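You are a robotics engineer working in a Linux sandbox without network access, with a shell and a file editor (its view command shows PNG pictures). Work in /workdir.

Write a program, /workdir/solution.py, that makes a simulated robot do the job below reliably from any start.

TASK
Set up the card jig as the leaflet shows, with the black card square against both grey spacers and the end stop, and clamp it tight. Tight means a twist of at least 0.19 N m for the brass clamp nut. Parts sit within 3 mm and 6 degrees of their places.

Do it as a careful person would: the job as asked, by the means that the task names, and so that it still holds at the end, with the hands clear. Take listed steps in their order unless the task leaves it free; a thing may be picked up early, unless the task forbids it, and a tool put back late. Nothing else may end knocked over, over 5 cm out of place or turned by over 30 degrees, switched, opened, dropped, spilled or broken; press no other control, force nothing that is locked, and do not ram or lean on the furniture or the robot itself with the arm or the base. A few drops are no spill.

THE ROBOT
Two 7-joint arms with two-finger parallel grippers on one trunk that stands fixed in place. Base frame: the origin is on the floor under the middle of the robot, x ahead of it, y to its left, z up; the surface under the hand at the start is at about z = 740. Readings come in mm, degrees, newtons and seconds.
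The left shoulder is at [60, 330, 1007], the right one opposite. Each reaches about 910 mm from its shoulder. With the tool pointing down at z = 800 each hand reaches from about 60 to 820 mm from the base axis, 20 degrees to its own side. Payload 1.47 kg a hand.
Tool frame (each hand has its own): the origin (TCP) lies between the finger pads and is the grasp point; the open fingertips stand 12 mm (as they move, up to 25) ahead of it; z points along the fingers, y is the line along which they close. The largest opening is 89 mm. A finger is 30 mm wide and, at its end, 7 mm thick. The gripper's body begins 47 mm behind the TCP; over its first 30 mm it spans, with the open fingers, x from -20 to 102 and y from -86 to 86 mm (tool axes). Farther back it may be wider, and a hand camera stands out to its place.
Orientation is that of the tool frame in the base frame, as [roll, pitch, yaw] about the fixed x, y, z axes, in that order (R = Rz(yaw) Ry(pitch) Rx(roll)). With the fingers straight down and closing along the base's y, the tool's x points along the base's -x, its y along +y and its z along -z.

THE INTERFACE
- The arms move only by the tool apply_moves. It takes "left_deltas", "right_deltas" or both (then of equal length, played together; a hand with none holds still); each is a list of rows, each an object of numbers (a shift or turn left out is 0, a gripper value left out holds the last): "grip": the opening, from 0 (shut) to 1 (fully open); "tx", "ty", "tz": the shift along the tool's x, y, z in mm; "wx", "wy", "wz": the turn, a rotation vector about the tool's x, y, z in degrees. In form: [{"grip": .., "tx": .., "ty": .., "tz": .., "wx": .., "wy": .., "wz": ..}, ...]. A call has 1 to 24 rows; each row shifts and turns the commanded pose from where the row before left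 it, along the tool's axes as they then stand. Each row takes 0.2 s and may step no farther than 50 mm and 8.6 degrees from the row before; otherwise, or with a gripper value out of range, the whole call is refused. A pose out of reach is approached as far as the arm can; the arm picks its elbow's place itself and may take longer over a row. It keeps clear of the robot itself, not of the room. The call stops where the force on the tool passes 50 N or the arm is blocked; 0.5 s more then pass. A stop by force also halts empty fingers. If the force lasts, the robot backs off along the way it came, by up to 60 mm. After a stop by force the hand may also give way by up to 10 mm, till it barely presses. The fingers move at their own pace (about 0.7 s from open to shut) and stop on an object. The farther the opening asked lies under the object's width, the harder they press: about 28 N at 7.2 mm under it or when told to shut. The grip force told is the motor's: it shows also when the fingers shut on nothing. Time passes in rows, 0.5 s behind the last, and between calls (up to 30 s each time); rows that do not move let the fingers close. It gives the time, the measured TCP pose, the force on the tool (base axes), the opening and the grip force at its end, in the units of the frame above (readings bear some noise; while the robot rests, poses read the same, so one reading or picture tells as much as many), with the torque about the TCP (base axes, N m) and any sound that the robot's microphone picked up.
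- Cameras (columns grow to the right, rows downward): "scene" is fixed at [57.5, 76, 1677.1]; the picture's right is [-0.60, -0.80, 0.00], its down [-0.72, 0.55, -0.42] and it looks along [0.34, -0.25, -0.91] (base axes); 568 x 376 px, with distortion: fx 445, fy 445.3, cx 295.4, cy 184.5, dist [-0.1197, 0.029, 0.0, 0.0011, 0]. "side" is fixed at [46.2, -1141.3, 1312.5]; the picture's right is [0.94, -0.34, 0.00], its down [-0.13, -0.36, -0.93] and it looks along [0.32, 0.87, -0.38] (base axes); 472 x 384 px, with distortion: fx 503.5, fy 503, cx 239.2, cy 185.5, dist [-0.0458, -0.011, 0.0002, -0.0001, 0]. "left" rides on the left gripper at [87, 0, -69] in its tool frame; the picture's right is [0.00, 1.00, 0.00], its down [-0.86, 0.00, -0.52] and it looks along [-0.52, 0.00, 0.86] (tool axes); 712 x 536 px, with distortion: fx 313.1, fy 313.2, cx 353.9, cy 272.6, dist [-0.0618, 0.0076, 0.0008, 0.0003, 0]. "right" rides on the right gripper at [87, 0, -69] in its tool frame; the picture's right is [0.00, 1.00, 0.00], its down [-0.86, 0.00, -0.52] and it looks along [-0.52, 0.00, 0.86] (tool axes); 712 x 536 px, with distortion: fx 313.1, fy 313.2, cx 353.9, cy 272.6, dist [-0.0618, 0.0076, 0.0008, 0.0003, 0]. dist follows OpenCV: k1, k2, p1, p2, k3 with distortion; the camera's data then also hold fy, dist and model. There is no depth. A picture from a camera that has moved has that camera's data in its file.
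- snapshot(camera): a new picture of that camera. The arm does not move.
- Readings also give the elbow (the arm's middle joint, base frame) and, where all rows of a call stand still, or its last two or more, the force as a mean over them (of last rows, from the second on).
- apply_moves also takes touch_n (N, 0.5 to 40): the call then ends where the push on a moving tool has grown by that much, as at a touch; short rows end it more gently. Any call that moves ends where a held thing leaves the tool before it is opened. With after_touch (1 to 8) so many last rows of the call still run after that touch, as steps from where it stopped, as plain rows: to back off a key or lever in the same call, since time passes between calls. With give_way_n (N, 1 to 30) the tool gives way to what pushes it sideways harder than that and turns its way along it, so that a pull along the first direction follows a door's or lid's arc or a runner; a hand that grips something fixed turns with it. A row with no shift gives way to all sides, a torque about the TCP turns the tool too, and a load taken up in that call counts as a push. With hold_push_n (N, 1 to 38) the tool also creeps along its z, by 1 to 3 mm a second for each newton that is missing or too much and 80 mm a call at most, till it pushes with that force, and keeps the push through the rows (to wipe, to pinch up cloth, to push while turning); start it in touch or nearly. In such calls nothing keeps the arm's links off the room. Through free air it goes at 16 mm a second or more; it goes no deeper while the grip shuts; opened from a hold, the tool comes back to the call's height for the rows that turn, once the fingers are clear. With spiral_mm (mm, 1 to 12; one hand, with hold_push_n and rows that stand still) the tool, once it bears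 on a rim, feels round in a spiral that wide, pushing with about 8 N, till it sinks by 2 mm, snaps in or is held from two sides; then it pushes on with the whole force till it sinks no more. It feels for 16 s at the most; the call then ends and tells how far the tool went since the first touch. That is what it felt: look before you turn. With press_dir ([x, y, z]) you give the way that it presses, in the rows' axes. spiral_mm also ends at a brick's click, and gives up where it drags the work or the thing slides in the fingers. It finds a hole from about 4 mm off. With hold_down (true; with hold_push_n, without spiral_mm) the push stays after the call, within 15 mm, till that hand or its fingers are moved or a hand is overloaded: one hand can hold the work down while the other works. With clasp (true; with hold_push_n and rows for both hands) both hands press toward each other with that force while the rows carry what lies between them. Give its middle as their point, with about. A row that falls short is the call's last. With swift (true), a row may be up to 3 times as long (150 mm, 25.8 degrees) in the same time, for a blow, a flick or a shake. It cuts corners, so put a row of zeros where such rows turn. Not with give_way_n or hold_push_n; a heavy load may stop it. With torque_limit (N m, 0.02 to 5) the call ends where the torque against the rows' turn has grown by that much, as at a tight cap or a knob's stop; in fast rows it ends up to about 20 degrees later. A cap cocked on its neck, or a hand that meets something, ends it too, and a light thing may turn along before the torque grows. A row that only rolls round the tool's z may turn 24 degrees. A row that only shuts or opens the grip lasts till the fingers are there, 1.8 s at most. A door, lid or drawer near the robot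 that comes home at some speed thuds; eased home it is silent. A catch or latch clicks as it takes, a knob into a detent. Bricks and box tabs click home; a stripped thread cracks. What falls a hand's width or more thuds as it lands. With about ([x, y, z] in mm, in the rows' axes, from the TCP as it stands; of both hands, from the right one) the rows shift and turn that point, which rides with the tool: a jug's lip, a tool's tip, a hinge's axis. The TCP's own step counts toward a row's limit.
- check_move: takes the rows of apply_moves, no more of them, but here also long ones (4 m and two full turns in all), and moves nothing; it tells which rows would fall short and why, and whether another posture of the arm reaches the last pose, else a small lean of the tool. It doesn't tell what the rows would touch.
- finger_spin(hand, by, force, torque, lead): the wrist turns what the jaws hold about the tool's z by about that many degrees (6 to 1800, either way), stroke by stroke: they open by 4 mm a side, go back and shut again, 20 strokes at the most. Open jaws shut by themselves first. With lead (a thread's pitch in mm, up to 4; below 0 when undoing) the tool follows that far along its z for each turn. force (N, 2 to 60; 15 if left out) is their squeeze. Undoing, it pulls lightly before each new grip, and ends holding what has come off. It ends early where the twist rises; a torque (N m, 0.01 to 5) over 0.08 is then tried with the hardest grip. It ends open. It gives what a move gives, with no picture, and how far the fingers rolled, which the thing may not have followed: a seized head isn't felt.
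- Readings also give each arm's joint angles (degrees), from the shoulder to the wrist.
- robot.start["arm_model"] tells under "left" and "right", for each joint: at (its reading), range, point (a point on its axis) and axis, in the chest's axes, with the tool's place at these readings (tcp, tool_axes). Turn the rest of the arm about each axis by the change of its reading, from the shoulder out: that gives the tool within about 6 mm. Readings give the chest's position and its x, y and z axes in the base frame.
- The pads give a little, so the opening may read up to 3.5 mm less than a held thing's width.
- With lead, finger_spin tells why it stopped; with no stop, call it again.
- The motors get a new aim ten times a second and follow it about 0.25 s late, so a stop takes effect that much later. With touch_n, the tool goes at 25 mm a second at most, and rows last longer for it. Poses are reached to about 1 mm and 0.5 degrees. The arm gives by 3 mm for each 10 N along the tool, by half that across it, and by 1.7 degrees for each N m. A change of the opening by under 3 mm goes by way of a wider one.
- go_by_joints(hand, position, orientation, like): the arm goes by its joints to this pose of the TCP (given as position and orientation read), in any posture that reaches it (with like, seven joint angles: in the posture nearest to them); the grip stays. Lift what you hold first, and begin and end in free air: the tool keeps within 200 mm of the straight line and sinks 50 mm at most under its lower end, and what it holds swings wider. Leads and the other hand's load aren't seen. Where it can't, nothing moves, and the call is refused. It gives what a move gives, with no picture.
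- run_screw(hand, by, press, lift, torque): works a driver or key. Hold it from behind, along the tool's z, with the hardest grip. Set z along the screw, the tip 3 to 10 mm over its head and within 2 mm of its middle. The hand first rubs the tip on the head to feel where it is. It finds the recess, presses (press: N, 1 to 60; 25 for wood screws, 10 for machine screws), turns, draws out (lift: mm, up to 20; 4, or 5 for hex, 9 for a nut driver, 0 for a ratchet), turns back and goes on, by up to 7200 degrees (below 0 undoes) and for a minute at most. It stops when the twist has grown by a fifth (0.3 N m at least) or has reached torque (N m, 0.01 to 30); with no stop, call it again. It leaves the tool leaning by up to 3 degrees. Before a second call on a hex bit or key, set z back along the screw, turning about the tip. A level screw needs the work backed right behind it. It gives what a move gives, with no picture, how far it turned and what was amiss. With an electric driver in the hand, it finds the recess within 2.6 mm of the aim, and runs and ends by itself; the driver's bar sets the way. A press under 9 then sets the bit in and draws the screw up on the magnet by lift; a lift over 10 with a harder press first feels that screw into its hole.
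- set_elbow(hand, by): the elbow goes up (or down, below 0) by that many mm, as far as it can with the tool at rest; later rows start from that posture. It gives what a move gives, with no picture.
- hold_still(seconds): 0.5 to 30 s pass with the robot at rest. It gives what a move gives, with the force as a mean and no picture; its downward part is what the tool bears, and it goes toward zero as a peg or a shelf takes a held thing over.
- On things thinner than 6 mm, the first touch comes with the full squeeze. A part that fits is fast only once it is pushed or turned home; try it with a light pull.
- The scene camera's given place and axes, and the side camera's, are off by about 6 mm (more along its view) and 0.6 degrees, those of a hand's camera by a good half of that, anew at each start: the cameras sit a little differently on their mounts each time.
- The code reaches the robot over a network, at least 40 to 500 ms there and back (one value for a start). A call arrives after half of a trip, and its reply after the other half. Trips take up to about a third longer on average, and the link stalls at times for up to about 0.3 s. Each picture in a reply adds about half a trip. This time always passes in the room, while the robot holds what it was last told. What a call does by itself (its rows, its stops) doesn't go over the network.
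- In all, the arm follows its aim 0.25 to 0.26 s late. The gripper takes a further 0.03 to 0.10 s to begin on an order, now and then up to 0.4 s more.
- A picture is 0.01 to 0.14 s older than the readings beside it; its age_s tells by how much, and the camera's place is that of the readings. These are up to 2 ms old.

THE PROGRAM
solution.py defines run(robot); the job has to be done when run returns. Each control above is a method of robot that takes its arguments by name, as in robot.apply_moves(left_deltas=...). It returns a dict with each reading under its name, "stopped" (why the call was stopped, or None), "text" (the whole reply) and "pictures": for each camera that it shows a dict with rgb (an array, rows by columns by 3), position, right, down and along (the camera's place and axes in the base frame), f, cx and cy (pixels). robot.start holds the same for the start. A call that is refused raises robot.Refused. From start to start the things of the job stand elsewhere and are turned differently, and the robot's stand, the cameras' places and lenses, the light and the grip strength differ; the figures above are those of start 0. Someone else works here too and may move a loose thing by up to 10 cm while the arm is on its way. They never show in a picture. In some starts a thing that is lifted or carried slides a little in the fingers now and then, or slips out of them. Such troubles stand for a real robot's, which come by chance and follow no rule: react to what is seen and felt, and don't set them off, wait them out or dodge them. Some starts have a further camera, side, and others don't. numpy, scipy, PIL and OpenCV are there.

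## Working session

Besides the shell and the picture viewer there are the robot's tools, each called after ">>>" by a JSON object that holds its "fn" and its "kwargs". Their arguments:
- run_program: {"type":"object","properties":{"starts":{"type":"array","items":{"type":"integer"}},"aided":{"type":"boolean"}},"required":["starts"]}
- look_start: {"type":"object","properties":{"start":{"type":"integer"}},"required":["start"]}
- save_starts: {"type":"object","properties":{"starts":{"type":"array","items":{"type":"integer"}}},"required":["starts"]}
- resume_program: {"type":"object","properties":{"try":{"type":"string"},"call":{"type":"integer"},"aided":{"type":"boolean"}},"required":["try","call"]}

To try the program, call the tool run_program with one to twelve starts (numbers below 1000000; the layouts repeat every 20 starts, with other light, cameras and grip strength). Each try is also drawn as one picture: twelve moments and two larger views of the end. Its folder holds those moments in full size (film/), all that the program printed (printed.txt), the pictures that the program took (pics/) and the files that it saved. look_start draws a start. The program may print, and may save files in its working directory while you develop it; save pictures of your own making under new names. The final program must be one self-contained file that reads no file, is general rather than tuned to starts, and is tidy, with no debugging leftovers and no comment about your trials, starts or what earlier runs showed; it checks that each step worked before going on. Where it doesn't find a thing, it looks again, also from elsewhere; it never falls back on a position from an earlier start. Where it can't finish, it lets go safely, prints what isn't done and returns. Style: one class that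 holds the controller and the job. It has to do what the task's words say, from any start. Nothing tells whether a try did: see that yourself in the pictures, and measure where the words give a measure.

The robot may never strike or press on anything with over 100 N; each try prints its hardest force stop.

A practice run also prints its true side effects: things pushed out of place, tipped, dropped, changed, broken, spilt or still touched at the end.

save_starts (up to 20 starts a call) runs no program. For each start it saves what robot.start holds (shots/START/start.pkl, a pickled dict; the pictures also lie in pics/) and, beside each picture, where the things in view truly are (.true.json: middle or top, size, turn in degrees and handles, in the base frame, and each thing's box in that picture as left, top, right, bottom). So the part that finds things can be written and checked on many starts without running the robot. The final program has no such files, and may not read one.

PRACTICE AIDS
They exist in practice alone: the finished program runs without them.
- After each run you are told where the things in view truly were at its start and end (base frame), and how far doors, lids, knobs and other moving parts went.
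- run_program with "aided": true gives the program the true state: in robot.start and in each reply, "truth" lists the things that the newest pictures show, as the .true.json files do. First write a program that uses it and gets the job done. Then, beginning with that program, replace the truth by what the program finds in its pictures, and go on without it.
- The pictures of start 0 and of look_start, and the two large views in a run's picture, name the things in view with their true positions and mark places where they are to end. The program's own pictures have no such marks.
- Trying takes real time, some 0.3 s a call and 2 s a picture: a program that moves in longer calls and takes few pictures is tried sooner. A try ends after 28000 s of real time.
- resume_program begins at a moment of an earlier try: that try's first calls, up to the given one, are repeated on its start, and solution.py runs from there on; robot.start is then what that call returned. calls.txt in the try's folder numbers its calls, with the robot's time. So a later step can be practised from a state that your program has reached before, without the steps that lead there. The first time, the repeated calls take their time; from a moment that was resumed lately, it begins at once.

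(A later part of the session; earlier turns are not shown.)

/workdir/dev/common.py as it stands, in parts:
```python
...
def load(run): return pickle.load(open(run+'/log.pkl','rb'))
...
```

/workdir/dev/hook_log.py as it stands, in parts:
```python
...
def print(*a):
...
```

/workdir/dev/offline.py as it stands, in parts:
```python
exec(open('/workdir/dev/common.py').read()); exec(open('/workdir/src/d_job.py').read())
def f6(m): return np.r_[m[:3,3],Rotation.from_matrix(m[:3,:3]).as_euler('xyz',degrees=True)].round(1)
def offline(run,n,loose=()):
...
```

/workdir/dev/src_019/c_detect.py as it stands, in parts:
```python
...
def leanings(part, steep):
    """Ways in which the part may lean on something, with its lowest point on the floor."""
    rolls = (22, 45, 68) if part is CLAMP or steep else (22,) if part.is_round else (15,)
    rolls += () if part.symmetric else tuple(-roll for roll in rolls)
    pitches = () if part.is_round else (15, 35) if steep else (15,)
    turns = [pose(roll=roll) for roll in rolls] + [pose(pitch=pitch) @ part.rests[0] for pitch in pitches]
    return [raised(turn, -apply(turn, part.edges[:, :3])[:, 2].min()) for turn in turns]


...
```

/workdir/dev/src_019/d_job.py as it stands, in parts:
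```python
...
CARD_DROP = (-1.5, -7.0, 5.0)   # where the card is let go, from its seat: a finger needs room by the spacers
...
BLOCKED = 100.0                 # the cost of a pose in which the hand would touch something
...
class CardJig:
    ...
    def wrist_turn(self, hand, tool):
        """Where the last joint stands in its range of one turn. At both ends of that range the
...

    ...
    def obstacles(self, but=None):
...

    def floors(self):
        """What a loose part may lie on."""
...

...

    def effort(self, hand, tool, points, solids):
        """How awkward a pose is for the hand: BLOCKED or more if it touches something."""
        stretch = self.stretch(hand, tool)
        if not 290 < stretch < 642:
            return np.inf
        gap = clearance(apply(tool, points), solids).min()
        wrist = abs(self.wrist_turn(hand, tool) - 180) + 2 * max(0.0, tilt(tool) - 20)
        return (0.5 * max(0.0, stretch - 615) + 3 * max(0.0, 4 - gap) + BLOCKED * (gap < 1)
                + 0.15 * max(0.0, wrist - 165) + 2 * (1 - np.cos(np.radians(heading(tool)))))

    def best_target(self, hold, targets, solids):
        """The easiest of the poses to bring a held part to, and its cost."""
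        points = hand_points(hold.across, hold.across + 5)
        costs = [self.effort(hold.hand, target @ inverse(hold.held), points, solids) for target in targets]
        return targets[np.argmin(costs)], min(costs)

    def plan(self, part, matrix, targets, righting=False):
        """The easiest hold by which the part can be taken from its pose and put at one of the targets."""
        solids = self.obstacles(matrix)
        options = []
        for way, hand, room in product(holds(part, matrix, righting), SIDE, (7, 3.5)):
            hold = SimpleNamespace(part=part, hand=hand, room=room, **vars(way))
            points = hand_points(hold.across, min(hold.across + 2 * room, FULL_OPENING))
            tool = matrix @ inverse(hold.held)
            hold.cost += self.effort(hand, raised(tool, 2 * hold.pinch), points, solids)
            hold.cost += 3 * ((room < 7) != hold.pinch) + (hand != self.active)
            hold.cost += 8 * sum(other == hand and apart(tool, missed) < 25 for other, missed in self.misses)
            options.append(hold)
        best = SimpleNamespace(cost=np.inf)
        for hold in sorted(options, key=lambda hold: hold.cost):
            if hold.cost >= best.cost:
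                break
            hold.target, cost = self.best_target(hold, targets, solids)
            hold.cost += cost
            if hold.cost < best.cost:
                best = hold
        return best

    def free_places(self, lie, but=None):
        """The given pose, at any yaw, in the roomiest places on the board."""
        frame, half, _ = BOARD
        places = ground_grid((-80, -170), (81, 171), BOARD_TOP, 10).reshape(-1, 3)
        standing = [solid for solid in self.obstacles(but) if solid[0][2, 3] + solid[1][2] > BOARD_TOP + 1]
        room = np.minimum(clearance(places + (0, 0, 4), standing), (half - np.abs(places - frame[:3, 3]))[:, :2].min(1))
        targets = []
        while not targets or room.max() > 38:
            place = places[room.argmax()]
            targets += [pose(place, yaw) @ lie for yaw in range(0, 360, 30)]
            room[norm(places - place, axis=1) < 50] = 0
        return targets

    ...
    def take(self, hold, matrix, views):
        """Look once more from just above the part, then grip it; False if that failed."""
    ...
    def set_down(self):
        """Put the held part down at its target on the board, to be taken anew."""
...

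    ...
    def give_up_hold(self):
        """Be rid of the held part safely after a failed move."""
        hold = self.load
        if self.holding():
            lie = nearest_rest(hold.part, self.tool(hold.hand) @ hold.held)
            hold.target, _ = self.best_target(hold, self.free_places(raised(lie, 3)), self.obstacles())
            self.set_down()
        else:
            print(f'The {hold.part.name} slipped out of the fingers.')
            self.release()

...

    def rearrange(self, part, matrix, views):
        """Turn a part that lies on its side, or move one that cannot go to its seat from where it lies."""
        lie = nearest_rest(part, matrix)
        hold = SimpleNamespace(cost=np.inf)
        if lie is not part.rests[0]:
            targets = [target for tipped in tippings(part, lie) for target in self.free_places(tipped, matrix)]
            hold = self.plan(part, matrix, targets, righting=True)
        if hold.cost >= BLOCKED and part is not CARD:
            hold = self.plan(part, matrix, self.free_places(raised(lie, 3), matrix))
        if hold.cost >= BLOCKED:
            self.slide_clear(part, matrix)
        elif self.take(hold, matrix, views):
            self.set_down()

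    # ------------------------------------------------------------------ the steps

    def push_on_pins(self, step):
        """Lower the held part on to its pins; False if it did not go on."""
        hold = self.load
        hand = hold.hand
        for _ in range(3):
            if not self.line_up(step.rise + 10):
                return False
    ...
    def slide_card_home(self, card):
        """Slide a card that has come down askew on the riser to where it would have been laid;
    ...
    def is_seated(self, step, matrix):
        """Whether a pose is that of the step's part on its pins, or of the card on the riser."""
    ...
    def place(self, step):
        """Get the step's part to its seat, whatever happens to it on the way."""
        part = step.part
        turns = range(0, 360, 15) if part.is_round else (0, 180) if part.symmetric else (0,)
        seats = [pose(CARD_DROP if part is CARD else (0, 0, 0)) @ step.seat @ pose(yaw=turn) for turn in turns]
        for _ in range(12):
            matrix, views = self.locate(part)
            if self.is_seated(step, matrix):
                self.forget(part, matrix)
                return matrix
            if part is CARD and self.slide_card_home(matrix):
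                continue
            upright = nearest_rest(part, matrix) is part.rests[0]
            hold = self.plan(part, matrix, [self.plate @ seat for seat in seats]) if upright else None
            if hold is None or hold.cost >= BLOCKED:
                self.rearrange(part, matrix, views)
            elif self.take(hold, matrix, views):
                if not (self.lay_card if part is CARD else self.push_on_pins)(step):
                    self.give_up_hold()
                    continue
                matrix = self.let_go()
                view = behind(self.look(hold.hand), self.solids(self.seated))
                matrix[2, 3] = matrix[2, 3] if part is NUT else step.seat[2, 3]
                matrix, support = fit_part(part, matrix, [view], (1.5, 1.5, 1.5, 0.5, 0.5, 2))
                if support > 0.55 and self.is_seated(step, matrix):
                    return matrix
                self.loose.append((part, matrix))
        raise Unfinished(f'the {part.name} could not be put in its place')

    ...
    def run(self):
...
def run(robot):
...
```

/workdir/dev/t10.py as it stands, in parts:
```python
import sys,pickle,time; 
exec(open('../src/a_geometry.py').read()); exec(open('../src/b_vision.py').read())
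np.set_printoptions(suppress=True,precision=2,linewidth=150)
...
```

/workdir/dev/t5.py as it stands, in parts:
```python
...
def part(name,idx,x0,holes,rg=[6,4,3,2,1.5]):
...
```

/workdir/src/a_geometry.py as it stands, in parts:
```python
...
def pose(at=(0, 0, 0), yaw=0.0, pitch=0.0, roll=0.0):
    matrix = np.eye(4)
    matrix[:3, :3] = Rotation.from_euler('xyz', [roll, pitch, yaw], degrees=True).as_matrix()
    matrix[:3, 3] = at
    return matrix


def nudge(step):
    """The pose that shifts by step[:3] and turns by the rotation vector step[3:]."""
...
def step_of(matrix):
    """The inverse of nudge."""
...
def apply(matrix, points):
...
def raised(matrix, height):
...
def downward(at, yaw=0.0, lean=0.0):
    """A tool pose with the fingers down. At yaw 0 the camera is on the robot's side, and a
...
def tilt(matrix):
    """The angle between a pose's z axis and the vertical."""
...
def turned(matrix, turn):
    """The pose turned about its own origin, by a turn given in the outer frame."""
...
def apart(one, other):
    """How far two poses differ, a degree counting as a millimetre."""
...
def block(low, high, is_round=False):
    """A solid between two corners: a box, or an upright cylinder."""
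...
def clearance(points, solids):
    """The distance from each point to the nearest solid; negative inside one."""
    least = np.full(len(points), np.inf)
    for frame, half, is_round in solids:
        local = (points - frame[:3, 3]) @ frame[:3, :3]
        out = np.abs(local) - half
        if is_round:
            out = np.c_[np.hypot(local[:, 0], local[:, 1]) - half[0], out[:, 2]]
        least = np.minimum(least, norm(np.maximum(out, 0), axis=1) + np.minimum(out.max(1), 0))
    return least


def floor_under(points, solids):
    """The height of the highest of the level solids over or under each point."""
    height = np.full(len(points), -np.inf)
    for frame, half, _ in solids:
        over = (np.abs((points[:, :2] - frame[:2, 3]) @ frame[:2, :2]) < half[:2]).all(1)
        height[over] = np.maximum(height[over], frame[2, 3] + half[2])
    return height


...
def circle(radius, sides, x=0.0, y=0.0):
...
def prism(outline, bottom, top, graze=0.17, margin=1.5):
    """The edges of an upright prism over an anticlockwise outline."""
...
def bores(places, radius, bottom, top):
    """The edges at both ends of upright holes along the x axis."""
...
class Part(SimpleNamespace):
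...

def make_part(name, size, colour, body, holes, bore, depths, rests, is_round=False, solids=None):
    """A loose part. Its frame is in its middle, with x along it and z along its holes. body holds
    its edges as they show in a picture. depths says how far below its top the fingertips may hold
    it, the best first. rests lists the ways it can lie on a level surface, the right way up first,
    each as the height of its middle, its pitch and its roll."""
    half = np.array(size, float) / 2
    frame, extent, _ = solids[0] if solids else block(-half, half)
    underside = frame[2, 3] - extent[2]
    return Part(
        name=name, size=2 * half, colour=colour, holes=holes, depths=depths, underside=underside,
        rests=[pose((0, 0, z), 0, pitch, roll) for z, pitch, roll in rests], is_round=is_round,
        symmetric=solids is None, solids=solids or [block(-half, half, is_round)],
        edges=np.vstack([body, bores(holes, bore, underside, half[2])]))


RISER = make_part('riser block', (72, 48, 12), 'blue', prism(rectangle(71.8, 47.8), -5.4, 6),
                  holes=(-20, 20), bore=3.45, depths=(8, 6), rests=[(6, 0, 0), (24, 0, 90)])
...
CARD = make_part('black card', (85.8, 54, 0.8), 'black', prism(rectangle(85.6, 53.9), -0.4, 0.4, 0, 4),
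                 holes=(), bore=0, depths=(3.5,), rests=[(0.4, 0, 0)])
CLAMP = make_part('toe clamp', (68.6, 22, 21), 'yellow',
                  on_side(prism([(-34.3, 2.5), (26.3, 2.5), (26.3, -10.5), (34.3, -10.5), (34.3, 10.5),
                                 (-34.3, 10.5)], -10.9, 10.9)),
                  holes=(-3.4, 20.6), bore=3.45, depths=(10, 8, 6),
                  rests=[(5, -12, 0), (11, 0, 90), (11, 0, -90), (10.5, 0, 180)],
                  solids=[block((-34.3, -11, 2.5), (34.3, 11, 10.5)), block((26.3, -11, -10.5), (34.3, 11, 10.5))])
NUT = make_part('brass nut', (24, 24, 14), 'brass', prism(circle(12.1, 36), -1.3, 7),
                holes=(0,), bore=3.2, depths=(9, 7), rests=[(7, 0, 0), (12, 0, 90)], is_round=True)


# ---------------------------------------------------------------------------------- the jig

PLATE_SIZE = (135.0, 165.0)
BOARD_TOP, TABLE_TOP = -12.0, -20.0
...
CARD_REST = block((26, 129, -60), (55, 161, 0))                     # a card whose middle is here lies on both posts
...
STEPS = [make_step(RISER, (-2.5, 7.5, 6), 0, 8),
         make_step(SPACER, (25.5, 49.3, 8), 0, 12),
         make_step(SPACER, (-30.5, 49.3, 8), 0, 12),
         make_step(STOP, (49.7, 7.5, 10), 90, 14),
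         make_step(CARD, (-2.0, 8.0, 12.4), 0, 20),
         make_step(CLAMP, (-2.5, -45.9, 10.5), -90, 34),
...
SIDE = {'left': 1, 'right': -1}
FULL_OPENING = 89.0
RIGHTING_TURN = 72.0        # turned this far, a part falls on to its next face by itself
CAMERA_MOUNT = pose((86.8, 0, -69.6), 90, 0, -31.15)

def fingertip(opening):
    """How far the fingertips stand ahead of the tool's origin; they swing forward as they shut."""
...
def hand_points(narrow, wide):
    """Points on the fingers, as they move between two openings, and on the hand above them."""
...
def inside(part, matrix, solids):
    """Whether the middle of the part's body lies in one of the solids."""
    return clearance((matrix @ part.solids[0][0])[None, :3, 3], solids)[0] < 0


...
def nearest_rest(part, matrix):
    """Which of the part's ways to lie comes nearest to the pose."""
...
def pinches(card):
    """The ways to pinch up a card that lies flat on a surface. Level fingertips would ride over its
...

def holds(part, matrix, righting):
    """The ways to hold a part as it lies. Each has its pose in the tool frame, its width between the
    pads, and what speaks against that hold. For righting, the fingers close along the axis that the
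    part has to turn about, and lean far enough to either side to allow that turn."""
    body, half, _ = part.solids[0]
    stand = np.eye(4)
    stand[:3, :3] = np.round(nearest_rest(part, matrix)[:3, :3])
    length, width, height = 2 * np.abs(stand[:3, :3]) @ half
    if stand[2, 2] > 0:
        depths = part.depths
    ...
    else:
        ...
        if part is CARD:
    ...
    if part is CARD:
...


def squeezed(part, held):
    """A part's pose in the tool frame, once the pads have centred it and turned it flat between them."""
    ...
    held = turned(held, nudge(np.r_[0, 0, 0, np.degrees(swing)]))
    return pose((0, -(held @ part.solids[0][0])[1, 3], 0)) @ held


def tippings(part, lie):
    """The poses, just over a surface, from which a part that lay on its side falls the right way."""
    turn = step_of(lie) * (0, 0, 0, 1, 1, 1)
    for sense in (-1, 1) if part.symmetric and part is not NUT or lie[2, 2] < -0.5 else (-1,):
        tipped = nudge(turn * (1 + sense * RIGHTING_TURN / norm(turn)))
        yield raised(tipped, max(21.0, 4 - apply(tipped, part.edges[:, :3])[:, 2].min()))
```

View /workdir/dev/o.png

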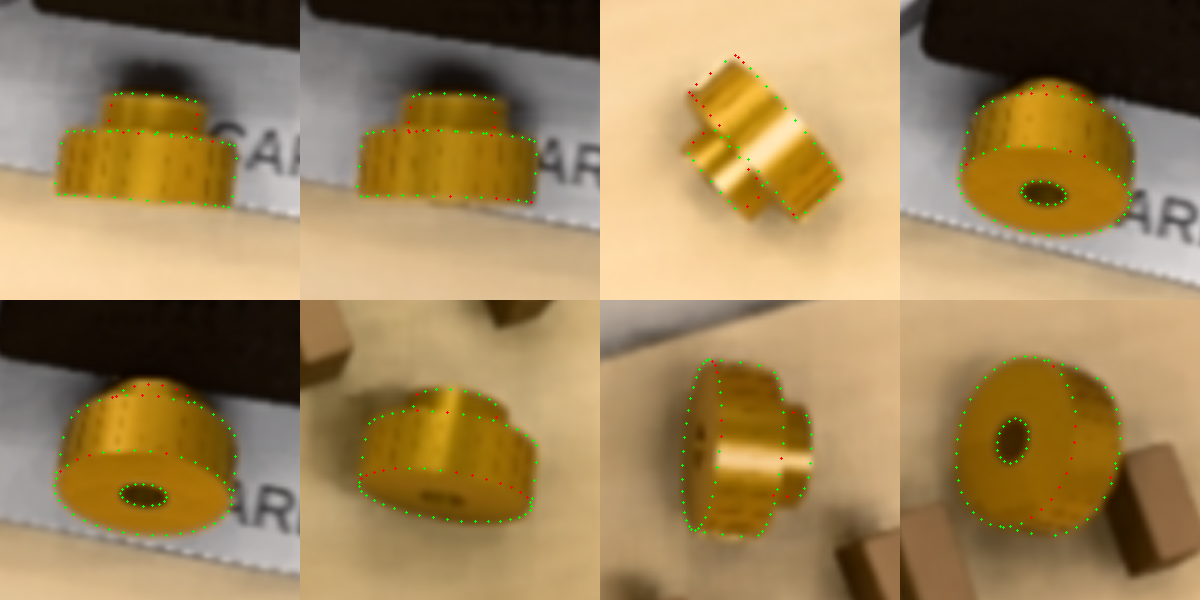

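```bash
cd /workdir && python - <<'EOF'
s=open('src/a_geometry.py').read()
def rep(a,b):
    global s
    assert s.count(a)==1,(s.count(a),a); s=s.replace(a,b)
old=s[s.index('def make_part('):s.index('RISER = make_part')]
rep(old,'''def make_part(name, size, colour, body, holes, bore, depths, rests, is_round=False, solids=None, underside=None):
    """A loose part. Its frame is in its middle, with x along it and z along its holes. body holds
    its edges as they show in a picture. depths says how far below its top the fingertips may hold
    it, the best first. rests lists the ways it can lie on a level surface, the right way up first,
    each as the height of its middle, its pitch and its roll. A part of several solids is held by
    the first of them; its underside is where its holes end."""
    half = np.array(size, float) / 2
    underside = -half[2] if underside is None else underside
    return Part(
        name=name, size=2 * half, colour=colour, holes=holes, depths=depths, underside=underside,
        rests=[pose((0, 0, z), 0, pitch, roll) for z, pitch, roll in rests], is_round=is_round,
        symmetric=solids is None, solids=solids or [block(-half, half, is_round)],
        edges=np.vstack([body, bores(holes, bore, underside, half[2])]))


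''')
rep("""                  holes=(-3.4, 20.6), bore=3.45, depths=(10, 8, 6),
""","""                  holes=(-3.4, 20.6), bore=3.45, depths=(10, 8, 6), underside=2.5,
""")
old=s[s.index("NUT = make_part"):s.index("# ---------------------------------------------------------------------------------- the jig")]
rep(old,'''NUT = make_part('brass nut', (24, 24, 14), 'brass',
                np.vstack([prism(circle(12.1, 36), -1.6, 7), prism(circle(7.1, 18), -7, -1.9)]),
                holes=(0,), bore=3.2, depths=(9, 7), rests=[(7, 0, 0), (12, 0, 90), (7, 0, 180)], is_round=True,
                solids=[block((-12, -12, -1.8), (12, 12, 7), True), block((-7, -7, -7), (7, 7, -1.8), True)])


''')
rep("""holes=(), bore=0, depths=(3.5,), rests""","""holes=(), bore=0, depths=(3.5, 2.5, 5.5), rests""")
rep("""RIGHTING_TURN = 72.0        # turned this far, a part falls on to its next face by itself
""","""RIGHTING_TURN = 80.0        # as far as the hand can tip a part; it drops the rest of the way by itself
""")
old=s[s.index("def holds("):s.index("def squeezed(")]
rep(old,'''def holds(part, matrix, purpose):
    """The ways to hold a part as it lies. Each has its pose in the tool frame, its width between the
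    pads, and what speaks against that hold. For 'seating' the pads stay near the part's middle; for
    'moving' its very end will do. For 'righting' the fingers close along the axis that the part has
    to turn about, and lean far enough to one side to allow that turn."""
    body, half, _ = part.solids[0]
    stand = np.eye(4)
    stand[:3, :3] = np.round(nearest_rest(part, matrix)[:3, :3])
    length, width, height = 2 * np.abs(stand[:3, :3]) @ half
    depths, turns = part.depths, range(0, 360, 15 if part.is_round else 90)
    if stand[2, 2] < 1:
        depths, turns = min(height / 2 + 5, height - 3, 19) - np.array([0, 2.5]), range(0, 360, 90)
    leans = (0, -8, 8, -16, 16)
    if purpose == 'righting':
        turns, leans = (90, 270) if stand[0, 0] else (0, 180), (-12, -16, RIGHTING_TURN - 12, RIGHTING_TURN - 16)
    for turn, (rank, depth), lean in product(turns, enumerate(depths), leans):
        across, along = (width, length) if turn % 180 == 0 else (length, width)
        reach = 10.5 if part.is_round or purpose == 'righting' else along / 2 + 3
        if purpose == 'seating' and part is not CARD:
            reach = min(reach, 12)
        for aside in np.linspace(-reach, reach, 2 * int(reach / 4.5) + 3):
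            shift, leaning = pose((aside, 0, 0)), downward((0, 0, 0), 0, lean)
            tool = pose(yaw=turn) @ (leaning @ shift if purpose == 'righting' else shift @ leaning)
            tool = tool @ pose((0, 0, depth - height / 2 - fingertip(across)))
            cost = (4 * rank + (0.1 if purpose == 'righting' else 0.7) * abs(lean) + 0.5 * abs(aside)
                    + 0.15 * (across - min(across, along)) + 2 * max(0, across - 78))
            yield SimpleNamespace(held=inverse(tool) @ stand @ inverse(body), across=across, cost=cost, pinch=False)
    if part is CARD:
        yield from pinches(matrix)


''')
old=s[s.index("def tippings("):]
rep(old,'''def tippings(part, lie):
    """The poses, just touching a surface, from which a part that lay on its side falls the right way."""
    turn = step_of(lie) * (0, 0, 0, 1, 1, 1)
    for sense in (-1, 1) if part.symmetric or lie[2, 2] < -0.5 else (-1,):
        tipped = nudge(turn * (1 + sense * RIGHTING_TURN / norm(turn)))
        yield raised(tipped, -apply(tipped, part.edges[:, :3])[:, 2].min())
''')
open('src/a_geometry.py','w').write(s)

s=open('src/c_detect.py').read()
rep("rolls += () if part.symmetric else tuple(-roll for roll in rolls)","rolls += tuple(-roll for roll in rolls if part is CLAMP)")
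open('src/c_detect.py','w').write(s)

s=open('src/d_job.py').read()
old=s[s.index("    def best_target("):s.index("    def free_places(")]
rep(old,'''    def best_target(self, hold, targets, solids):
        """The easiest of the poses to bring a held part to, and its cost. Where the hand would meet
        the board before the part does, the part has to be dropped from that much higher."""
        points = hand_points(hold.across, hold.across + 5)
        options = []
        for target in targets:
            tool = target @ inverse(hold.held)
            drop = max(0.0, BOARD_TOP + 4 - apply(tool, points)[:, 2].min())
            cost = self.effort(hold.hand, raised(tool, drop), points, solids) + 0.5 * drop ** 2
            options.append((raised(target, drop), cost))
        return min(options, key=lambda option: option[1])

    def plan(self, part, matrix, targets, purpose):
        """The easiest hold by which the part can be taken from its pose and put at one of the
        targets; None if there is none."""
        solids = self.obstacles(matrix)
        best, least = None, BLOCKED
        for way in sorted(holds(part, matrix, purpose), key=lambda way: way.cost):
            if way.cost >= least:
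                break
            if clearance(apply(inverse(way.held), hand_points(way.across, way.across)), part.solids).min() < 0:
                continue
            tool = matrix @ inverse(way.held)
            for hand, room in product(SIDE, (7, 3.5)):
                hold = SimpleNamespace(part=part, hand=hand, room=room, **vars(way))
                points = hand_points(hold.across, min(hold.across + 2 * room, FULL_OPENING))
                hold.cost += self.effort(hand, raised(tool, 2 * hold.pinch), points, solids)
                hold.cost += 3 * ((room < 7) != hold.pinch) + (hand != self.active)
                hold.cost += 8 * sum(other == hand and apart(tool, missed) < 25 for other, missed in self.misses)
                if hold.cost < least:
                    hold.target, cost = self.best_target(hold, targets, solids)
                    if hold.cost + cost < least:
                        best, least = hold, hold.cost + cost
        return best

''')
old=s[s.index("    def rearrange("):s.index("    # ------------------------------------------------------------------ the steps")]
rep(old,'''    def rearrange(self, part, matrix, views):
        """Turn a part that lies on its side, or move one that cannot go to its seat from where it lies."""
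        lie, hold = nearest_rest(part, matrix), None
        if lie is not part.rests[0]:
            targets = [target for tipped in tippings(part, lie) for target in self.free_places(part, tipped, matrix)]
            hold = self.plan(part, matrix, targets, 'righting')
        hold = hold or self.plan(part, matrix, self.free_places(part, lie, matrix), 'moving')
        if not hold:
            self.push_clear(part, matrix)
        elif self.take(hold, matrix, views):
            self.set_down()

''')
rep('''    def free_places(self, lie, but=None):
        """The given pose, at any yaw, in the roomiest places on the board."""
''','''    def free_places(self, part, lie, but=None):
        """The part's given pose, at any yaw, just over the roomiest places on the board. The card
        goes back on to its posts."""
        if part is CARD:
            return [pose((*CARD_REST[0][:2, 3], 3), yaw) for yaw in (0, 180)]
''')
rep("targets += [pose(place, yaw) @ lie for yaw in range(0, 360, 30)]","targets += [pose(place + (0, 0, 3), yaw) @ lie for yaw in range(0, 360, 30)]")
rep("self.free_places(raised(lie, 3)), self.obstacles())","self.free_places(hold.part, lie), self.obstacles())")
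rep("""[self.plate @ seat for seat in seats]) if upright else None
            if hold is None or hold.cost >= BLOCKED:""","""[self.plate @ seat for seat in seats], 'seating') if upright else None
            if not hold:""")
open('src/d_job.py','w').write(s)
EOF
cat > dev/t37.py <<'EOF'
# coverage of the planner over random flat rests
exec(open('/workdir/dev/offline.py').read())
import gc
rng=np.random.default_rng(int(sys.argv[2]) if len(sys.argv)>2 else 0)
j,D=offline('019_start70',0); del D; gc.collect()
name=sys.argv[1]; idx={'riser':0,'spacer':2,'stop':3,'clamp':5,'nut':6}[name]; st=STEPS[idx]; part=st.part
j.seated=[(s.part,s.seat) for s in STEPS[:idx]]
j.loose=[(CARD,pose((41,146,0.4)))] if idx<4 else []
turns = range(0, 360, 15) if part.is_round else (0, 180) if part.symmetric else (0,)
seats=[st.seat@pose(yaw=t) for t in turns]
def surf(part):
    pts=[]
    for f,h,r in part.solids:
        g=np.array(list(product(*[np.linspace(-1,1,max(3,int(x/2))) for x in h])))*h
        if r: g=g[np.hypot(g[:,0],g[:,1])<=h[0]]
        pts.append(apply(f,g))
    return np.vstack(pts+[part.edges[:,:3]])
P=surf(part); res={}
for k in range(int(sys.argv[3]) if len(sys.argv)>3 else 40):
    while True:
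        rest=part.rests[rng.integers(min(2,len(part.rests)))]
        xy=rng.uniform((-100,-185),(125,185)); z=floor_under(np.array([[*xy,0]]),j.floors())[0]
        m=pose((*xy,z),rng.uniform(0,360))@rest
        obs=j.obstacles()
        ok=lambda m: clearance(apply(raised(m,1.0),P),obs).min()>0 and floor_under(m[None,:3,3],j.floors())[0]==z
        if not ok(m): continue
        if rng.random()<0.6:
            a=rng.uniform(0,2*np.pi); d=pose((np.cos(a),np.sin(a),0))
            for i in range(25):
                if ok(d@m): m=d@m
                else: break
        break
    t0=time.time(); how='BLOCKED'
    if rest is part.rests[0]:
        h=j.plan(part,m,seats,'seating'); how='seat' if h else how
    else:
        h=j.plan(part,m,[t for tp in tippings(part,rest) for t in j.free_places(part,tp,m)],'righting'); how='right' if h else how
    if not h:
        h=j.plan(part,m,j.free_places(part,rest,m),'moving'); how='move' if h else how
    res[how]=res.get(how,0)+1
    if how=='BLOCKED' or k<6: print(how,f6(m),f'{time.time()-t0:.1f}s',(h.hand,h.room,round(h.cost,1),f6(h.held),f6(h.target)) if h else '',flush=True)
print(name,res)
EOF
(python dev/t37.py nut 0 60 > dev/o0 2>&1; python dev/t37.py spacer 0 60 >> dev/o0 2>&1 ) & (python dev/t37.py stop 0 60 > dev/o1 2>&1;  python dev/t37.py riser 0 40 >> dev/o1 2>&1; python dev/t37.py clamp 0 40 >> dev/o1 2>&1); wait; cat dev/o0 dev/o1 | sed 's/  */ /g' | cut -c1-220
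```

```text
Still running in the background as job /tmp/bash_jobs.1000/171f9c04b241 (pid 5743).
```

```bash
cd /workdir && cat dev/o0 dev/o1 | sed 's/  */ /g' | cut -c1-220
```

```text
right [ -39.3 -169.8 0. 90. 0. 5.9] 15.4s ('right', 7, np.float64(11.8), array([ -6. , 0. , 23.1, -106. , 0. , -90. ]), array([ -50. , 140. , 0.9, 10. , 0. , -150. ]))
right [128.3 29.5 -8. 90. 0. -97.4] 4.9s ('right', 7, np.float64(9.6), array([ -6. , 0. , 23.1, -106. , 0. , -90. ]), array([ -50. , 140. , 0.9, 10. , 0. , -150. ]))
seat [-99.4 132.2 -5. 0. 0. 12.1] 2.6s ('right', 7, np.float64(0.0), array([ 0. , -0. , 22.9, 180. , 0. , 165. ]), array([ -2.5, -42.5, 28. , 0. , 0. , 75. ]))
right [ -82.6 146. -0. 90. 0. -165.1] 14.1s ('right', 7, np.float64(11.1), array([ -6. , 0. , 23.1, -106. , 0. , -90. ]), array([ -50. , 140. , 0.9, 10. , 0. , -150. ]))
seat [ 38.5 -43. 7. 0. 0. -1. ] 9.2s ('right', 3.5, np.float64(5.0), array([ 0. , 0. , 22.9, 180. , 0. , -90. ]), array([ -2.5, -42.5, 28. , 0. , 0. , -30. ]))
seat [ 45.8 66.8 7. 0. 0. 140. ] 5.2s ('left', 7, np.float64(3.5), array([ 3.5, 0. , 22.9, 180. , 0. , 75. ]), array([ -2.5, -42.5, 28. , 0. , 0. , 150. ]))
BLOCKED [ 8. -99. 0. 90. 0. -71.3] 5.1s 
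BLOCKED [ 122.5 -117.3 -8. 90. 0. -13.3] 4.4s 
BLOCKED [ 62.8 -107.5 0. 90. 0. -90.6] 4.1s 
nut {'right': 22, 'seat': 31, 'move': 4, 'BLOCKED': 3}
right [ -39.3 -169.8 2.5 90. 0. 5.9] 12.1s ('right', 7, np.float64(8.8), array([ -7. , 0. , 20.2, -74. , 0. , 90. ]), array([-50. , 140. , 1.2, 170. , 0. , 30. ]))
right [128.3 29.5 -5.5 90. 0. -97.4] 3.5s ('right', 7, np.float64(7.1), array([ -7. , 0. , 20.2, -106. , 0. , -90. ]), array([ -50. , 140. , 1.2, 10. , 0. , -150. ]))
seat [-99.4 132.2 -4. 0. 0. 12.1] 11.9s ('right', 7, np.float64(1.8), array([ -3.5, 0. , 22.7, 180. , 0. , 165. ]), array([-30.5, 49.3, 8. , 0. , 0. , -60. ]))
right [ -82.6 146. 2.5 90. 0. -165.1] 12.0s ('right', 7, np.float64(8.5), array([ -7. , 0. , 20.2, -106. , 0. , -90. ]), array([ -50. , 140. , 1.2, 10. , 0. , -150. ]))
seat [ 38.5 -43. 8. 0. 0. -1. ] 9.0s ('right', 7, np.float64(2.0), array([ 3.5, -0. , 22.7, 180. , 0. , 150. ]), array([-30.5, 49.3, 8. , 0. , 0. , 120. ]))
seat [ 46.4 69.7 8. 0. 0. 140. ] 5.5s ('right', 7, np.float64(2.8), array([ 3.5, 0. , 22.7, 180. , 0. , 90. ]), array([-30.5, 49.3, 8. , 0. , 0. , 180. ]))
right [ -39.3 -169.8 -3. 90. 0. 5.9] 25.8s ('left', 7, np.float64(17.8), array([ -3.5, -0. , 20.4, -78. , 0. , 90. ]), array([ -50. , -140. , 3.6, 170. , 0. , 150. ]))
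seat [ -4.9 -174.5 -2. 0. 0. 44.7] 4.6s ('right', 7, np.float64(11.9), array([ 8. , 0. , 22.9, 180. , 0. , -90. ]), array([ 49.7, 7.5, 10. , 0. , 0. , -90. ]))
right [ 38.5 -43. 9. 90. 0. -1. ] 14.4s ('right', 3.5, np.float64(21.7), array([ -3.5, -0. , 20.4, -78. , 0. , 90. ]), array([-50. , 140. , 3.6, 170. , 0. , 0. ]))
seat [-30.2 -5.2 22. 0. 0. -39.8] 2.8s ('right', 7, np.float64(9.3), array([ 8. , 0. , 22.9, 180. , 0. , -90. ]), array([ 49.7, 7.5, 10. , 0. , 0. , -90. ]))
right [ 25.5 -63.4 9. 90. 0. -146.1] 6.6s ('left', 7, np.float64(23.9), array([ -7. , -0. , 20.4, -78. , 0. , 90. ]), array([ -50. , -140. , 2.4, 170. , 0. , 150. ]))
seat [ 87.3 106.2 -2. 0. 0. 86.2] 4.4s ('right', 7, np.float64(14.7), array([ 12. , 0. , 22.9, 180. , 0. , 90. ]), array([49.7, 7.5, 10. , 0. , 0. , 90. ]))
stop {'right': 26, 'seat': 32, 'move': 2}
right [ -39.3 -169.8 12. 90. 0. 5.9] 4.8s ('left', 7, np.float64(14.7), array([ -3.5, -0. , 22.9, -78. , 0. , 90. ]), array([ -50. , -140. , 1.1, 170. , 0. , 150. ]))
right [128.3 29.5 4. 90. 0. -97.4] 3.6s ('left', 7, np.float64(13.0), array([ -3.5, -0. , 22.9, -102. , 0. , -90. ]), array([ -50. , -140. , 0.8, 10. , 0. , -30. ]))
seat [-99.4 132.2 -6. 0. 0. 12.1] 0.2s ('right', 7, np.float64(0.0), array([ 0. , 0. , 20.9, 180. , 0. , 180. ]), array([-2.5, 7.5, 6. , 0. , 0. , 0. ]))
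right [ -82.6 146. 12. 90. 0. -165.1] 5.9s ('right', 7, np.float64(13.8), array([ -3.5, 0. , 22.9, -106. , 0. , -90. ]), array([ -50. , -140. , 0.5, 10. , 0. , 180. ]))
seat [ 38.5 -43. 6. 0. 0. -1. ] 0.5s ('right', 7, np.float64(6.0), array([-12. , 0. , 20.9, 180. , 0. , 180. ]), array([-2.5, 7.5, 6. , 0. , 0. , 0. ]))
seat [ 46. 67.8 6. 0. 0. 140. ] 1.5s ('right', 7, np.float64(4.6), array([ -0. , 0. , 15.9, 180. , 0. , 90. ]), array([-2.5, 7.5, 6. , 0. , 0. , 0. ]))
```

```bash
cd /workdir && kill -- -$(cat /tmp/bash_jobs.1000/171f9c04b241/pid) 2>/dev/null; cat dev/o0 dev/o1 | grep "BLOCKED\|{" | sed 's/  */ /g' | cut -c1-120; python - <<'EOF'
s=open('src/a_geometry.py').read()
def rep(a,b):
    global s
    assert s.count(a)==1,(s.count(a),a); s=s.replace(a,b)
old=s[s.index('    least = np.full(len(points), np.inf)'):s.index('def floor_under(')]
rep(old,'''    frames, halves, is_round = (np.array(column) for column in zip(*solids))
    local = frames[:, :3, :3].transpose(0, 2, 1) @ (points.T - frames[:, :3, 3:])
    out = np.abs(local) - halves[:, :, None]
    out[is_round, 0] = np.hypot(local[is_round, 0], local[is_round, 1]) - halves[is_round, :1]
    out[is_round, 1] = -np.inf
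    return (np.sqrt((np.maximum(out, 0) ** 2).sum(1)) + np.minimum(out.max(1), 0)).min(0)


''')
open('src/a_geometry.py','w').write(s)
s=open('src/d_job.py').read()
old=s[s.index("    def effort("):s.index("    def plan(")]
rep(old,'''    def effort(self, hand, tool, points, solids, limit=np.inf):
        """How awkward a pose is for the hand: BLOCKED or more if it touches something. Beyond the
        limit, the figure is not worked out in full."""
        stretch = self.stretch(hand, tool)
        if not 290 < stretch < 642:
            return np.inf
        wrist = abs(self.wrist_turn(hand, tool) - 180) + 2 * max(0.0, tilt(tool) - 20)
        cost = 0.5 * max(0.0, stretch - 615) + 0.15 * max(0.0, wrist - 165) + 2 * (1 - tool[1, 1])
        if cost < limit:
            gap = clearance(apply(tool, points), solids).min()
            cost += 3 * max(0.0, 4 - gap) + BLOCKED * (gap < 1)
        return cost

    def best_target(self, hold, targets, solids, limit=np.inf):
        """The easiest of the poses to bring a held part to, and its cost. Where the hand would meet
        the board before the part does, the part has to be dropped from that much higher."""
        points, grasp = hand_points(hold.across, hold.across + 5), inverse(hold.held)
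        best = targets[0]
        for target in targets:
            tool = target @ grasp
            drop = max(0.0, BOARD_TOP + 4 - (points @ tool[2, :3]).min() - tool[2, 3])
            cost = 0.5 * drop ** 2
            if cost < limit:
                cost += self.effort(hold.hand, raised(tool, drop), points, solids, limit - cost)
            if cost < limit:
                best, limit = raised(target, drop), cost
        return best, limit

''')
old=s[s.index("                hold.cost += self.effort(hand, raised(tool, 2 * hold.pinch)"):s.index("        return best\n\n    def free_places")]
rep(old,'''                hold.cost += 3 * ((room < 7) != hold.pinch) + (hand != self.active)
                hold.cost += 8 * sum(other == hand and apart(tool, missed) < 25 for other, missed in self.misses)
                hold.cost += self.effort(hand, raised(tool, 2 * hold.pinch), points, solids, least - hold.cost)
                if hold.cost < least:
                    hold.target, cost = self.best_target(hold, targets, solids, least - hold.cost)
                    if cost < least - hold.cost:
                        best, least = hold, hold.cost + cost
''')
open('src/d_job.py','w').write(s)
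s=open('src/a_geometry.py').read()
rep('''    matrix[:3, :3] = Rotation.from_euler('xyz', [roll, pitch, yaw], degrees=True).as_matrix()
''','''    if yaw or pitch or roll:
        matrix[:3, :3] = Rotation.from_euler('xyz', [roll, pitch, yaw], degrees=True).as_matrix()
''')
open('src/a_geometry.py','w').write(s)
EOF
cat > dev/t38.py <<'EOF'
import sys; sys.argv=['x','nut','0','6']
import cProfile,pstats
src=open('/workdir/dev/t37.py').read()
cProfile.run(src,'/tmp/prof'); pstats.Stats('/tmp/prof').sort_stats('cumtime').print_stats(22)
EOF
timeout 500 python dev/t38.py | sed 's/  */ /g' | cut -c1-150
```

```text
BLOCKED [ 8. -99. 0. 90. 0. -71.3] 5.1s 
BLOCKED [ 122.5 -117.3 -8. 90. 0. -13.3] 4.4s 
BLOCKED [ 62.8 -107.5 0. 90. 0. -90.6] 4.1s 
nut {'right': 22, 'seat': 31, 'move': 4, 'BLOCKED': 3}
stop {'right': 26, 'seat': 32, 'move': 2}
right [ -39.3 -169.8 0. 90. 0. 5.9] 0.6s ('right', 7, np.float64(11.8), array([ -6. , 0. , 23.1, -106. , 0. , -90. ]), array([ -50. , 140. , 0.9, 10. 
right [128.3 29.5 -8. 90. 0. -97.4] 0.5s ('right', 7, np.float64(9.6), array([ -6. , 0. , 23.1, -106. , 0. , -90. ]), array([ -50. , 140. , 0.9, 10. ,
seat [-99.4 132.2 -5. 0. 0. 12.1] 0.8s ('right', 7, np.float64(0.0), array([ 0. , -0. , 22.9, 180. , 0. , 165. ]), array([ -2.5, -42.5, 28. , 0. , 0. 
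right [ -82.6 146. -0. 90. 0. -165.1] 0.6s ('right', 7, np.float64(11.1), array([ -6. , 0. , 23.1, -106. , 0. , -90. ]), array([ -50. , 140. , 0.9, 10
seat [ 38.5 -43. 7. 0. 0. -1. ] 1.8s ('right', 3.5, np.float64(5.0), array([ 0. , 0. , 22.9, 180. , 0. , -90. ]), array([ -2.5, -42.5, 28. , 0. , 0. ,
seat [ 45.8 66.8 7. 0. 0. 140. ] 1.4s ('left', 7, np.float64(3.5), array([ 3.5, 0. , 22.9, 180. , 0. , 75. ]), array([ -2.5, -42.5, 28. , 0. , 0. , 15
nut {'right': 3, 'seat': 3}
Mon Dec 21 22:16:10 2026 /tmp/prof

 1611811 function calls (1595235 primitive calls) in 7.370 seconds

 Ordered by: cumulative time
 List reduced from 2533 to 22 due to restriction <22>

 ncalls tottime percall cumtime percall filename:lineno(function)
 520/1 0.066 0.000 7.392 7.392 {built-in method builtins.exec}
 6 0.127 0.021 5.680 0.947 <string>:353(plan)
 4168 0.084 0.000 2.854 0.001 <string>:325(effort)
 1854 1.669 0.001 2.010 0.001 <string>:105(clearance)
 20 0.011 0.001 1.962 0.098 {built-in method builtins.sorted}
 5382 0.282 0.000 1.948 0.000 <string>:346(holds)
 1 0.000 0.000 1.298 1.298 <string>:1(<module>)
 31387 0.722 0.000 1.137 0.000 <string>:22(pose)
 633/5 0.013 0.000 1.137 0.227 <frozen importlib._bootstrap>:1349(_find_and_load)
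 631/5 0.006 0.000 1.136 0.227 <frozen importlib._bootstrap>:1304(_find_and_load_unlocked)
 604/6 0.005 0.000 1.134 0.189 <frozen importlib._bootstrap>:911(_load_unlocked)
 492/6 0.003 0.000 1.133 0.189 <frozen importlib._bootstrap_external>:1017(exec_module)
 1480/11 0.004 0.000 1.130 0.103 <frozen importlib._bootstrap>:480(_call_with_frames_removed)
 243 0.136 0.001 0.926 0.004 <string>:338(best_target)
 499/99 0.002 0.000 0.688 0.007 {built-in method builtins.__import__}
 500/229 0.003 0.000 0.667 0.003 <frozen importlib._bootstrap>:1398(_handle_fromlist)
 4168 0.115 0.000 0.580 0.000 <string>:56(stretch)
 5376 0.055 0.000 0.562 0.000 <string>:51(downward)
 7791 0.040 0.000 0.546 0.000 <string>:44(shoulder)
```

```bash
cd /workdir && export OMP_NUM_THREADS=1 OPENBLAS_NUM_THREADS=1 && (timeout 500 python dev/t37.py nut 1 80 > dev/o0 2>&1; timeout 250 python dev/t37.py spacer 1 60 >> dev/o0 2>&1 ) & (cd /workdir; export OMP_NUM_THREADS=1 OPENBLAS_NUM_THREADS=1; timeout 200 python dev/t37.py stop 1 80 > dev/o1 2>&1; timeout 150 python dev/t37.py riser 1 80 >> dev/o1 2>&1; timeout 150 python dev/t37.py clamp 1 80 >> dev/o1 2>&1); wait; cd /workdir; cat dev/o0 dev/o1 | grep "BLOCKED\|{" | sed 's/  */ /g' | cut -c1-120
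```

```text
BLOCKED [ 86.8 -58.6 -0. 90. 0. -162.1] 1.7s 
BLOCKED [ 27.3 157.2 0. 90. 0. 14.3] 1.5s 
BLOCKED [-25.5 -39. 12. 90. 0. -21.3] 1.7s 
BLOCKED [-11. 98.8 0. 90. 0. 90.5] 1.7s 
BLOCKED [ 46.8 65.2 12. 90. 0. -141.7] 1.8s 
BLOCKED [ 32. -30.4 12. 90. 0. -116.8] 1.7s 
BLOCKED [ 87.4 -52.7 0. 90. 0. -19.8] 1.5s 
BLOCKED [-55.5 66.3 12. 90. 0. 13.9] 1.7s 
BLOCKED [ -3.8 156.2 0. 90. -0. -51.9] 1.8s 
nut {'seat': 44, 'BLOCKED': 9, 'right': 19, 'move': 8}
spacer {'seat': 26, 'move': 5, 'right': 29}
BLOCKED [113.7 96.4 -11. 90. 0. 121.6] 3.4s 
stop {'seat': 37, 'move': 7, 'right': 35, 'BLOCKED': 1}
riser {'right': 45, 'seat': 35}
BLOCKED [ 39.8 -90.1 -1. 90. 0. -15.8] 3.2s 
clamp {'seat': 37, 'right': 33, 'move': 9, 'BLOCKED': 1}
```

```bash
cd /workdir && python - <<'EOF'
s=open('src/a_geometry.py').read()
def rep(a,b,n=1):
    global s
    assert s.count(a)==n,(s.count(a),a); s=s.replace(a,b)
old=s[s.index('def make_part('):s.index('RISER = make_part')]
rep(old,'''def make_part(name, size, colour, edges, holes, bore, depths, rests, is_round=False, solids=None):
    """A loose part. Its frame is in its middle, with x along it and z along its holes. depths says
    how far below its top the fingertips may hold it, the best first. rests lists the ways it can
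    lie on a level surface, the right way up first, each as the height of its middle, its pitch and
    its roll. Its body is what the pads take hold of."""
    half = np.array(size, float) / 2
    whole = block(-half, half, is_round)
    frame, extent, _ = body = solids[0] if solids and not is_round else whole
    underside = frame[2, 3] - extent[2]
    return Part(
        name=name, size=2 * half, colour=colour, holes=holes, depths=depths, is_round=is_round,
        rests=[pose((0, 0, z), 0, pitch, roll) for z, pitch, roll in rests], symmetric=solids is None,
        solids=solids or [whole], body=body, underside=underside,
        edges=np.vstack([edges, bores(holes, bore, underside, half[2])]))


''')
rep(" underside=2.5,","")
rep("(matrix @ part.solids[0][0])[None, :3, 3]","(matrix @ part.body[0])[None, :3, 3]")
rep("body, half, _ = part.solids[0]","body, half, _ = part.body")
rep("-(held @ part.solids[0][0])[1, 3]","-(held @ part.body[0])[1, 3]")
open('src/a_geometry.py','w').write(s)
EOF
cat > dev/drop.py <<'EOF'
# quasi-static rest poses of the card: minimise height without penetration
exec(open('/workdir/dev/offline.py').read())
def settle_card(start,obs):
    g=np.array([(x,y,-0.4) for x in np.linspace(-42.8,42.8,29) for y in np.linspace(-27,27,19)])
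    m=start
    while clearance(apply(raised(m,-0.5),g),obs).min()>0: m=raised(m,-0.5)
    rng=np.random.default_rng(0)
    for it in range(150):
        pts=apply(m,g); d=clearance(pts,obs); near=d<1.5
        if not near.any(): m=raised(m,-0.5); continue
        p=pts[near]; d=d[near]
        n=np.stack([(clearance(p+0.02*u,obs)-clearance(p-0.02*u,obs))/0.04 for u in np.eye(3)],1)
        A=np.c_[n,np.cross(p-m[:3,3],n)*np.pi/180]
        from scipy.optimize import linprog
        # variables: +/- parts, friction-like cost on sliding
        c=np.r_[0.35,0.35,1,0.002,0.002,0.15, 0.35,0.35,-1,0.002,0.002,0.15]
        r=linprog(c,A_ub=-np.c_[A,-A],b_ub=d,bounds=[(0,0.6)]*12)
        if not r.success: m=raised(m,0.2); continue
        st=r.x[:6]-r.x[6:]
        m=pose(st[:3])@turned(m,nudge(np.r_[0,0,0,st[3:]]))
        if abs(st[2])<0.004: break
    return m
if __name__=='__main__':
    j,D=offline('019_start70',4); del D
    obs=[s for s in j.obstacles()]
    rng=np.random.default_rng(int(sys.argv[1])); out=[]
    for k in range(int(sys.argv[2])):
        u=rng.uniform(-0.05,1.05); c=np.array([41,146])*(1-u)+np.array([-4,1])*u+rng.normal(0,10,2)
        m=settle_card(pose((*c,40),rng.normal(0,14),rng.normal(0,3),rng.normal(0,3)),obs); out.append(m)
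    pickle.dump(out,open(f'/workdir/dev/cards{sys.argv[1]}.pkl','wb'))
EOF
cat > dev/t39.py <<'EOF'
exec(open('/workdir/dev/offline.py').read())
j,D=offline('019_start70',4); del D
st=STEPS[4]; seats=[pose(CARD_DROP)@st.seat@pose(yaw=t) for t in (0,180)]
j.slide=lambda *a,**k:None
res={}
for m in [m for a in sys.argv[1:] for m in pickle.load(open(f'/workdir/dev/cards{a}.pkl','rb'))]:
    j.loose=[]; h=None
    if j.is_seated(st,m): how='seated'
    elif j.slide_card_home(m): how='slide'
    else:
        j.loose=[]
        h=j.plan(CARD,m,seats,'seating'); how='seat'
        if not h: h=j.plan(CARD,m,j.free_places(CARD,None),'moving'); how='move' if h else 'BLOCKED'
    res[how]=res.get(how,0)+1
    print(how,f6(m),(h.hand,h.room,round(h.cost,1),h.across,h.pinch,f6(h.held)) if h else '')
print(res)
EOF
export OMP_NUM_THREADS=1 OPENBLAS_NUM_THREADS=1; (time timeout 400 python dev/drop.py 0 40) 2>&1 | grep real & timeout 400 python dev/drop.py 1 40; wait; timeout 170 python dev/t39.py 0 1 | sed 's/  */ /g;s/np.float64//;s/array//' | sort | cut -c1-150
```

```text
real	0m11.749s
```

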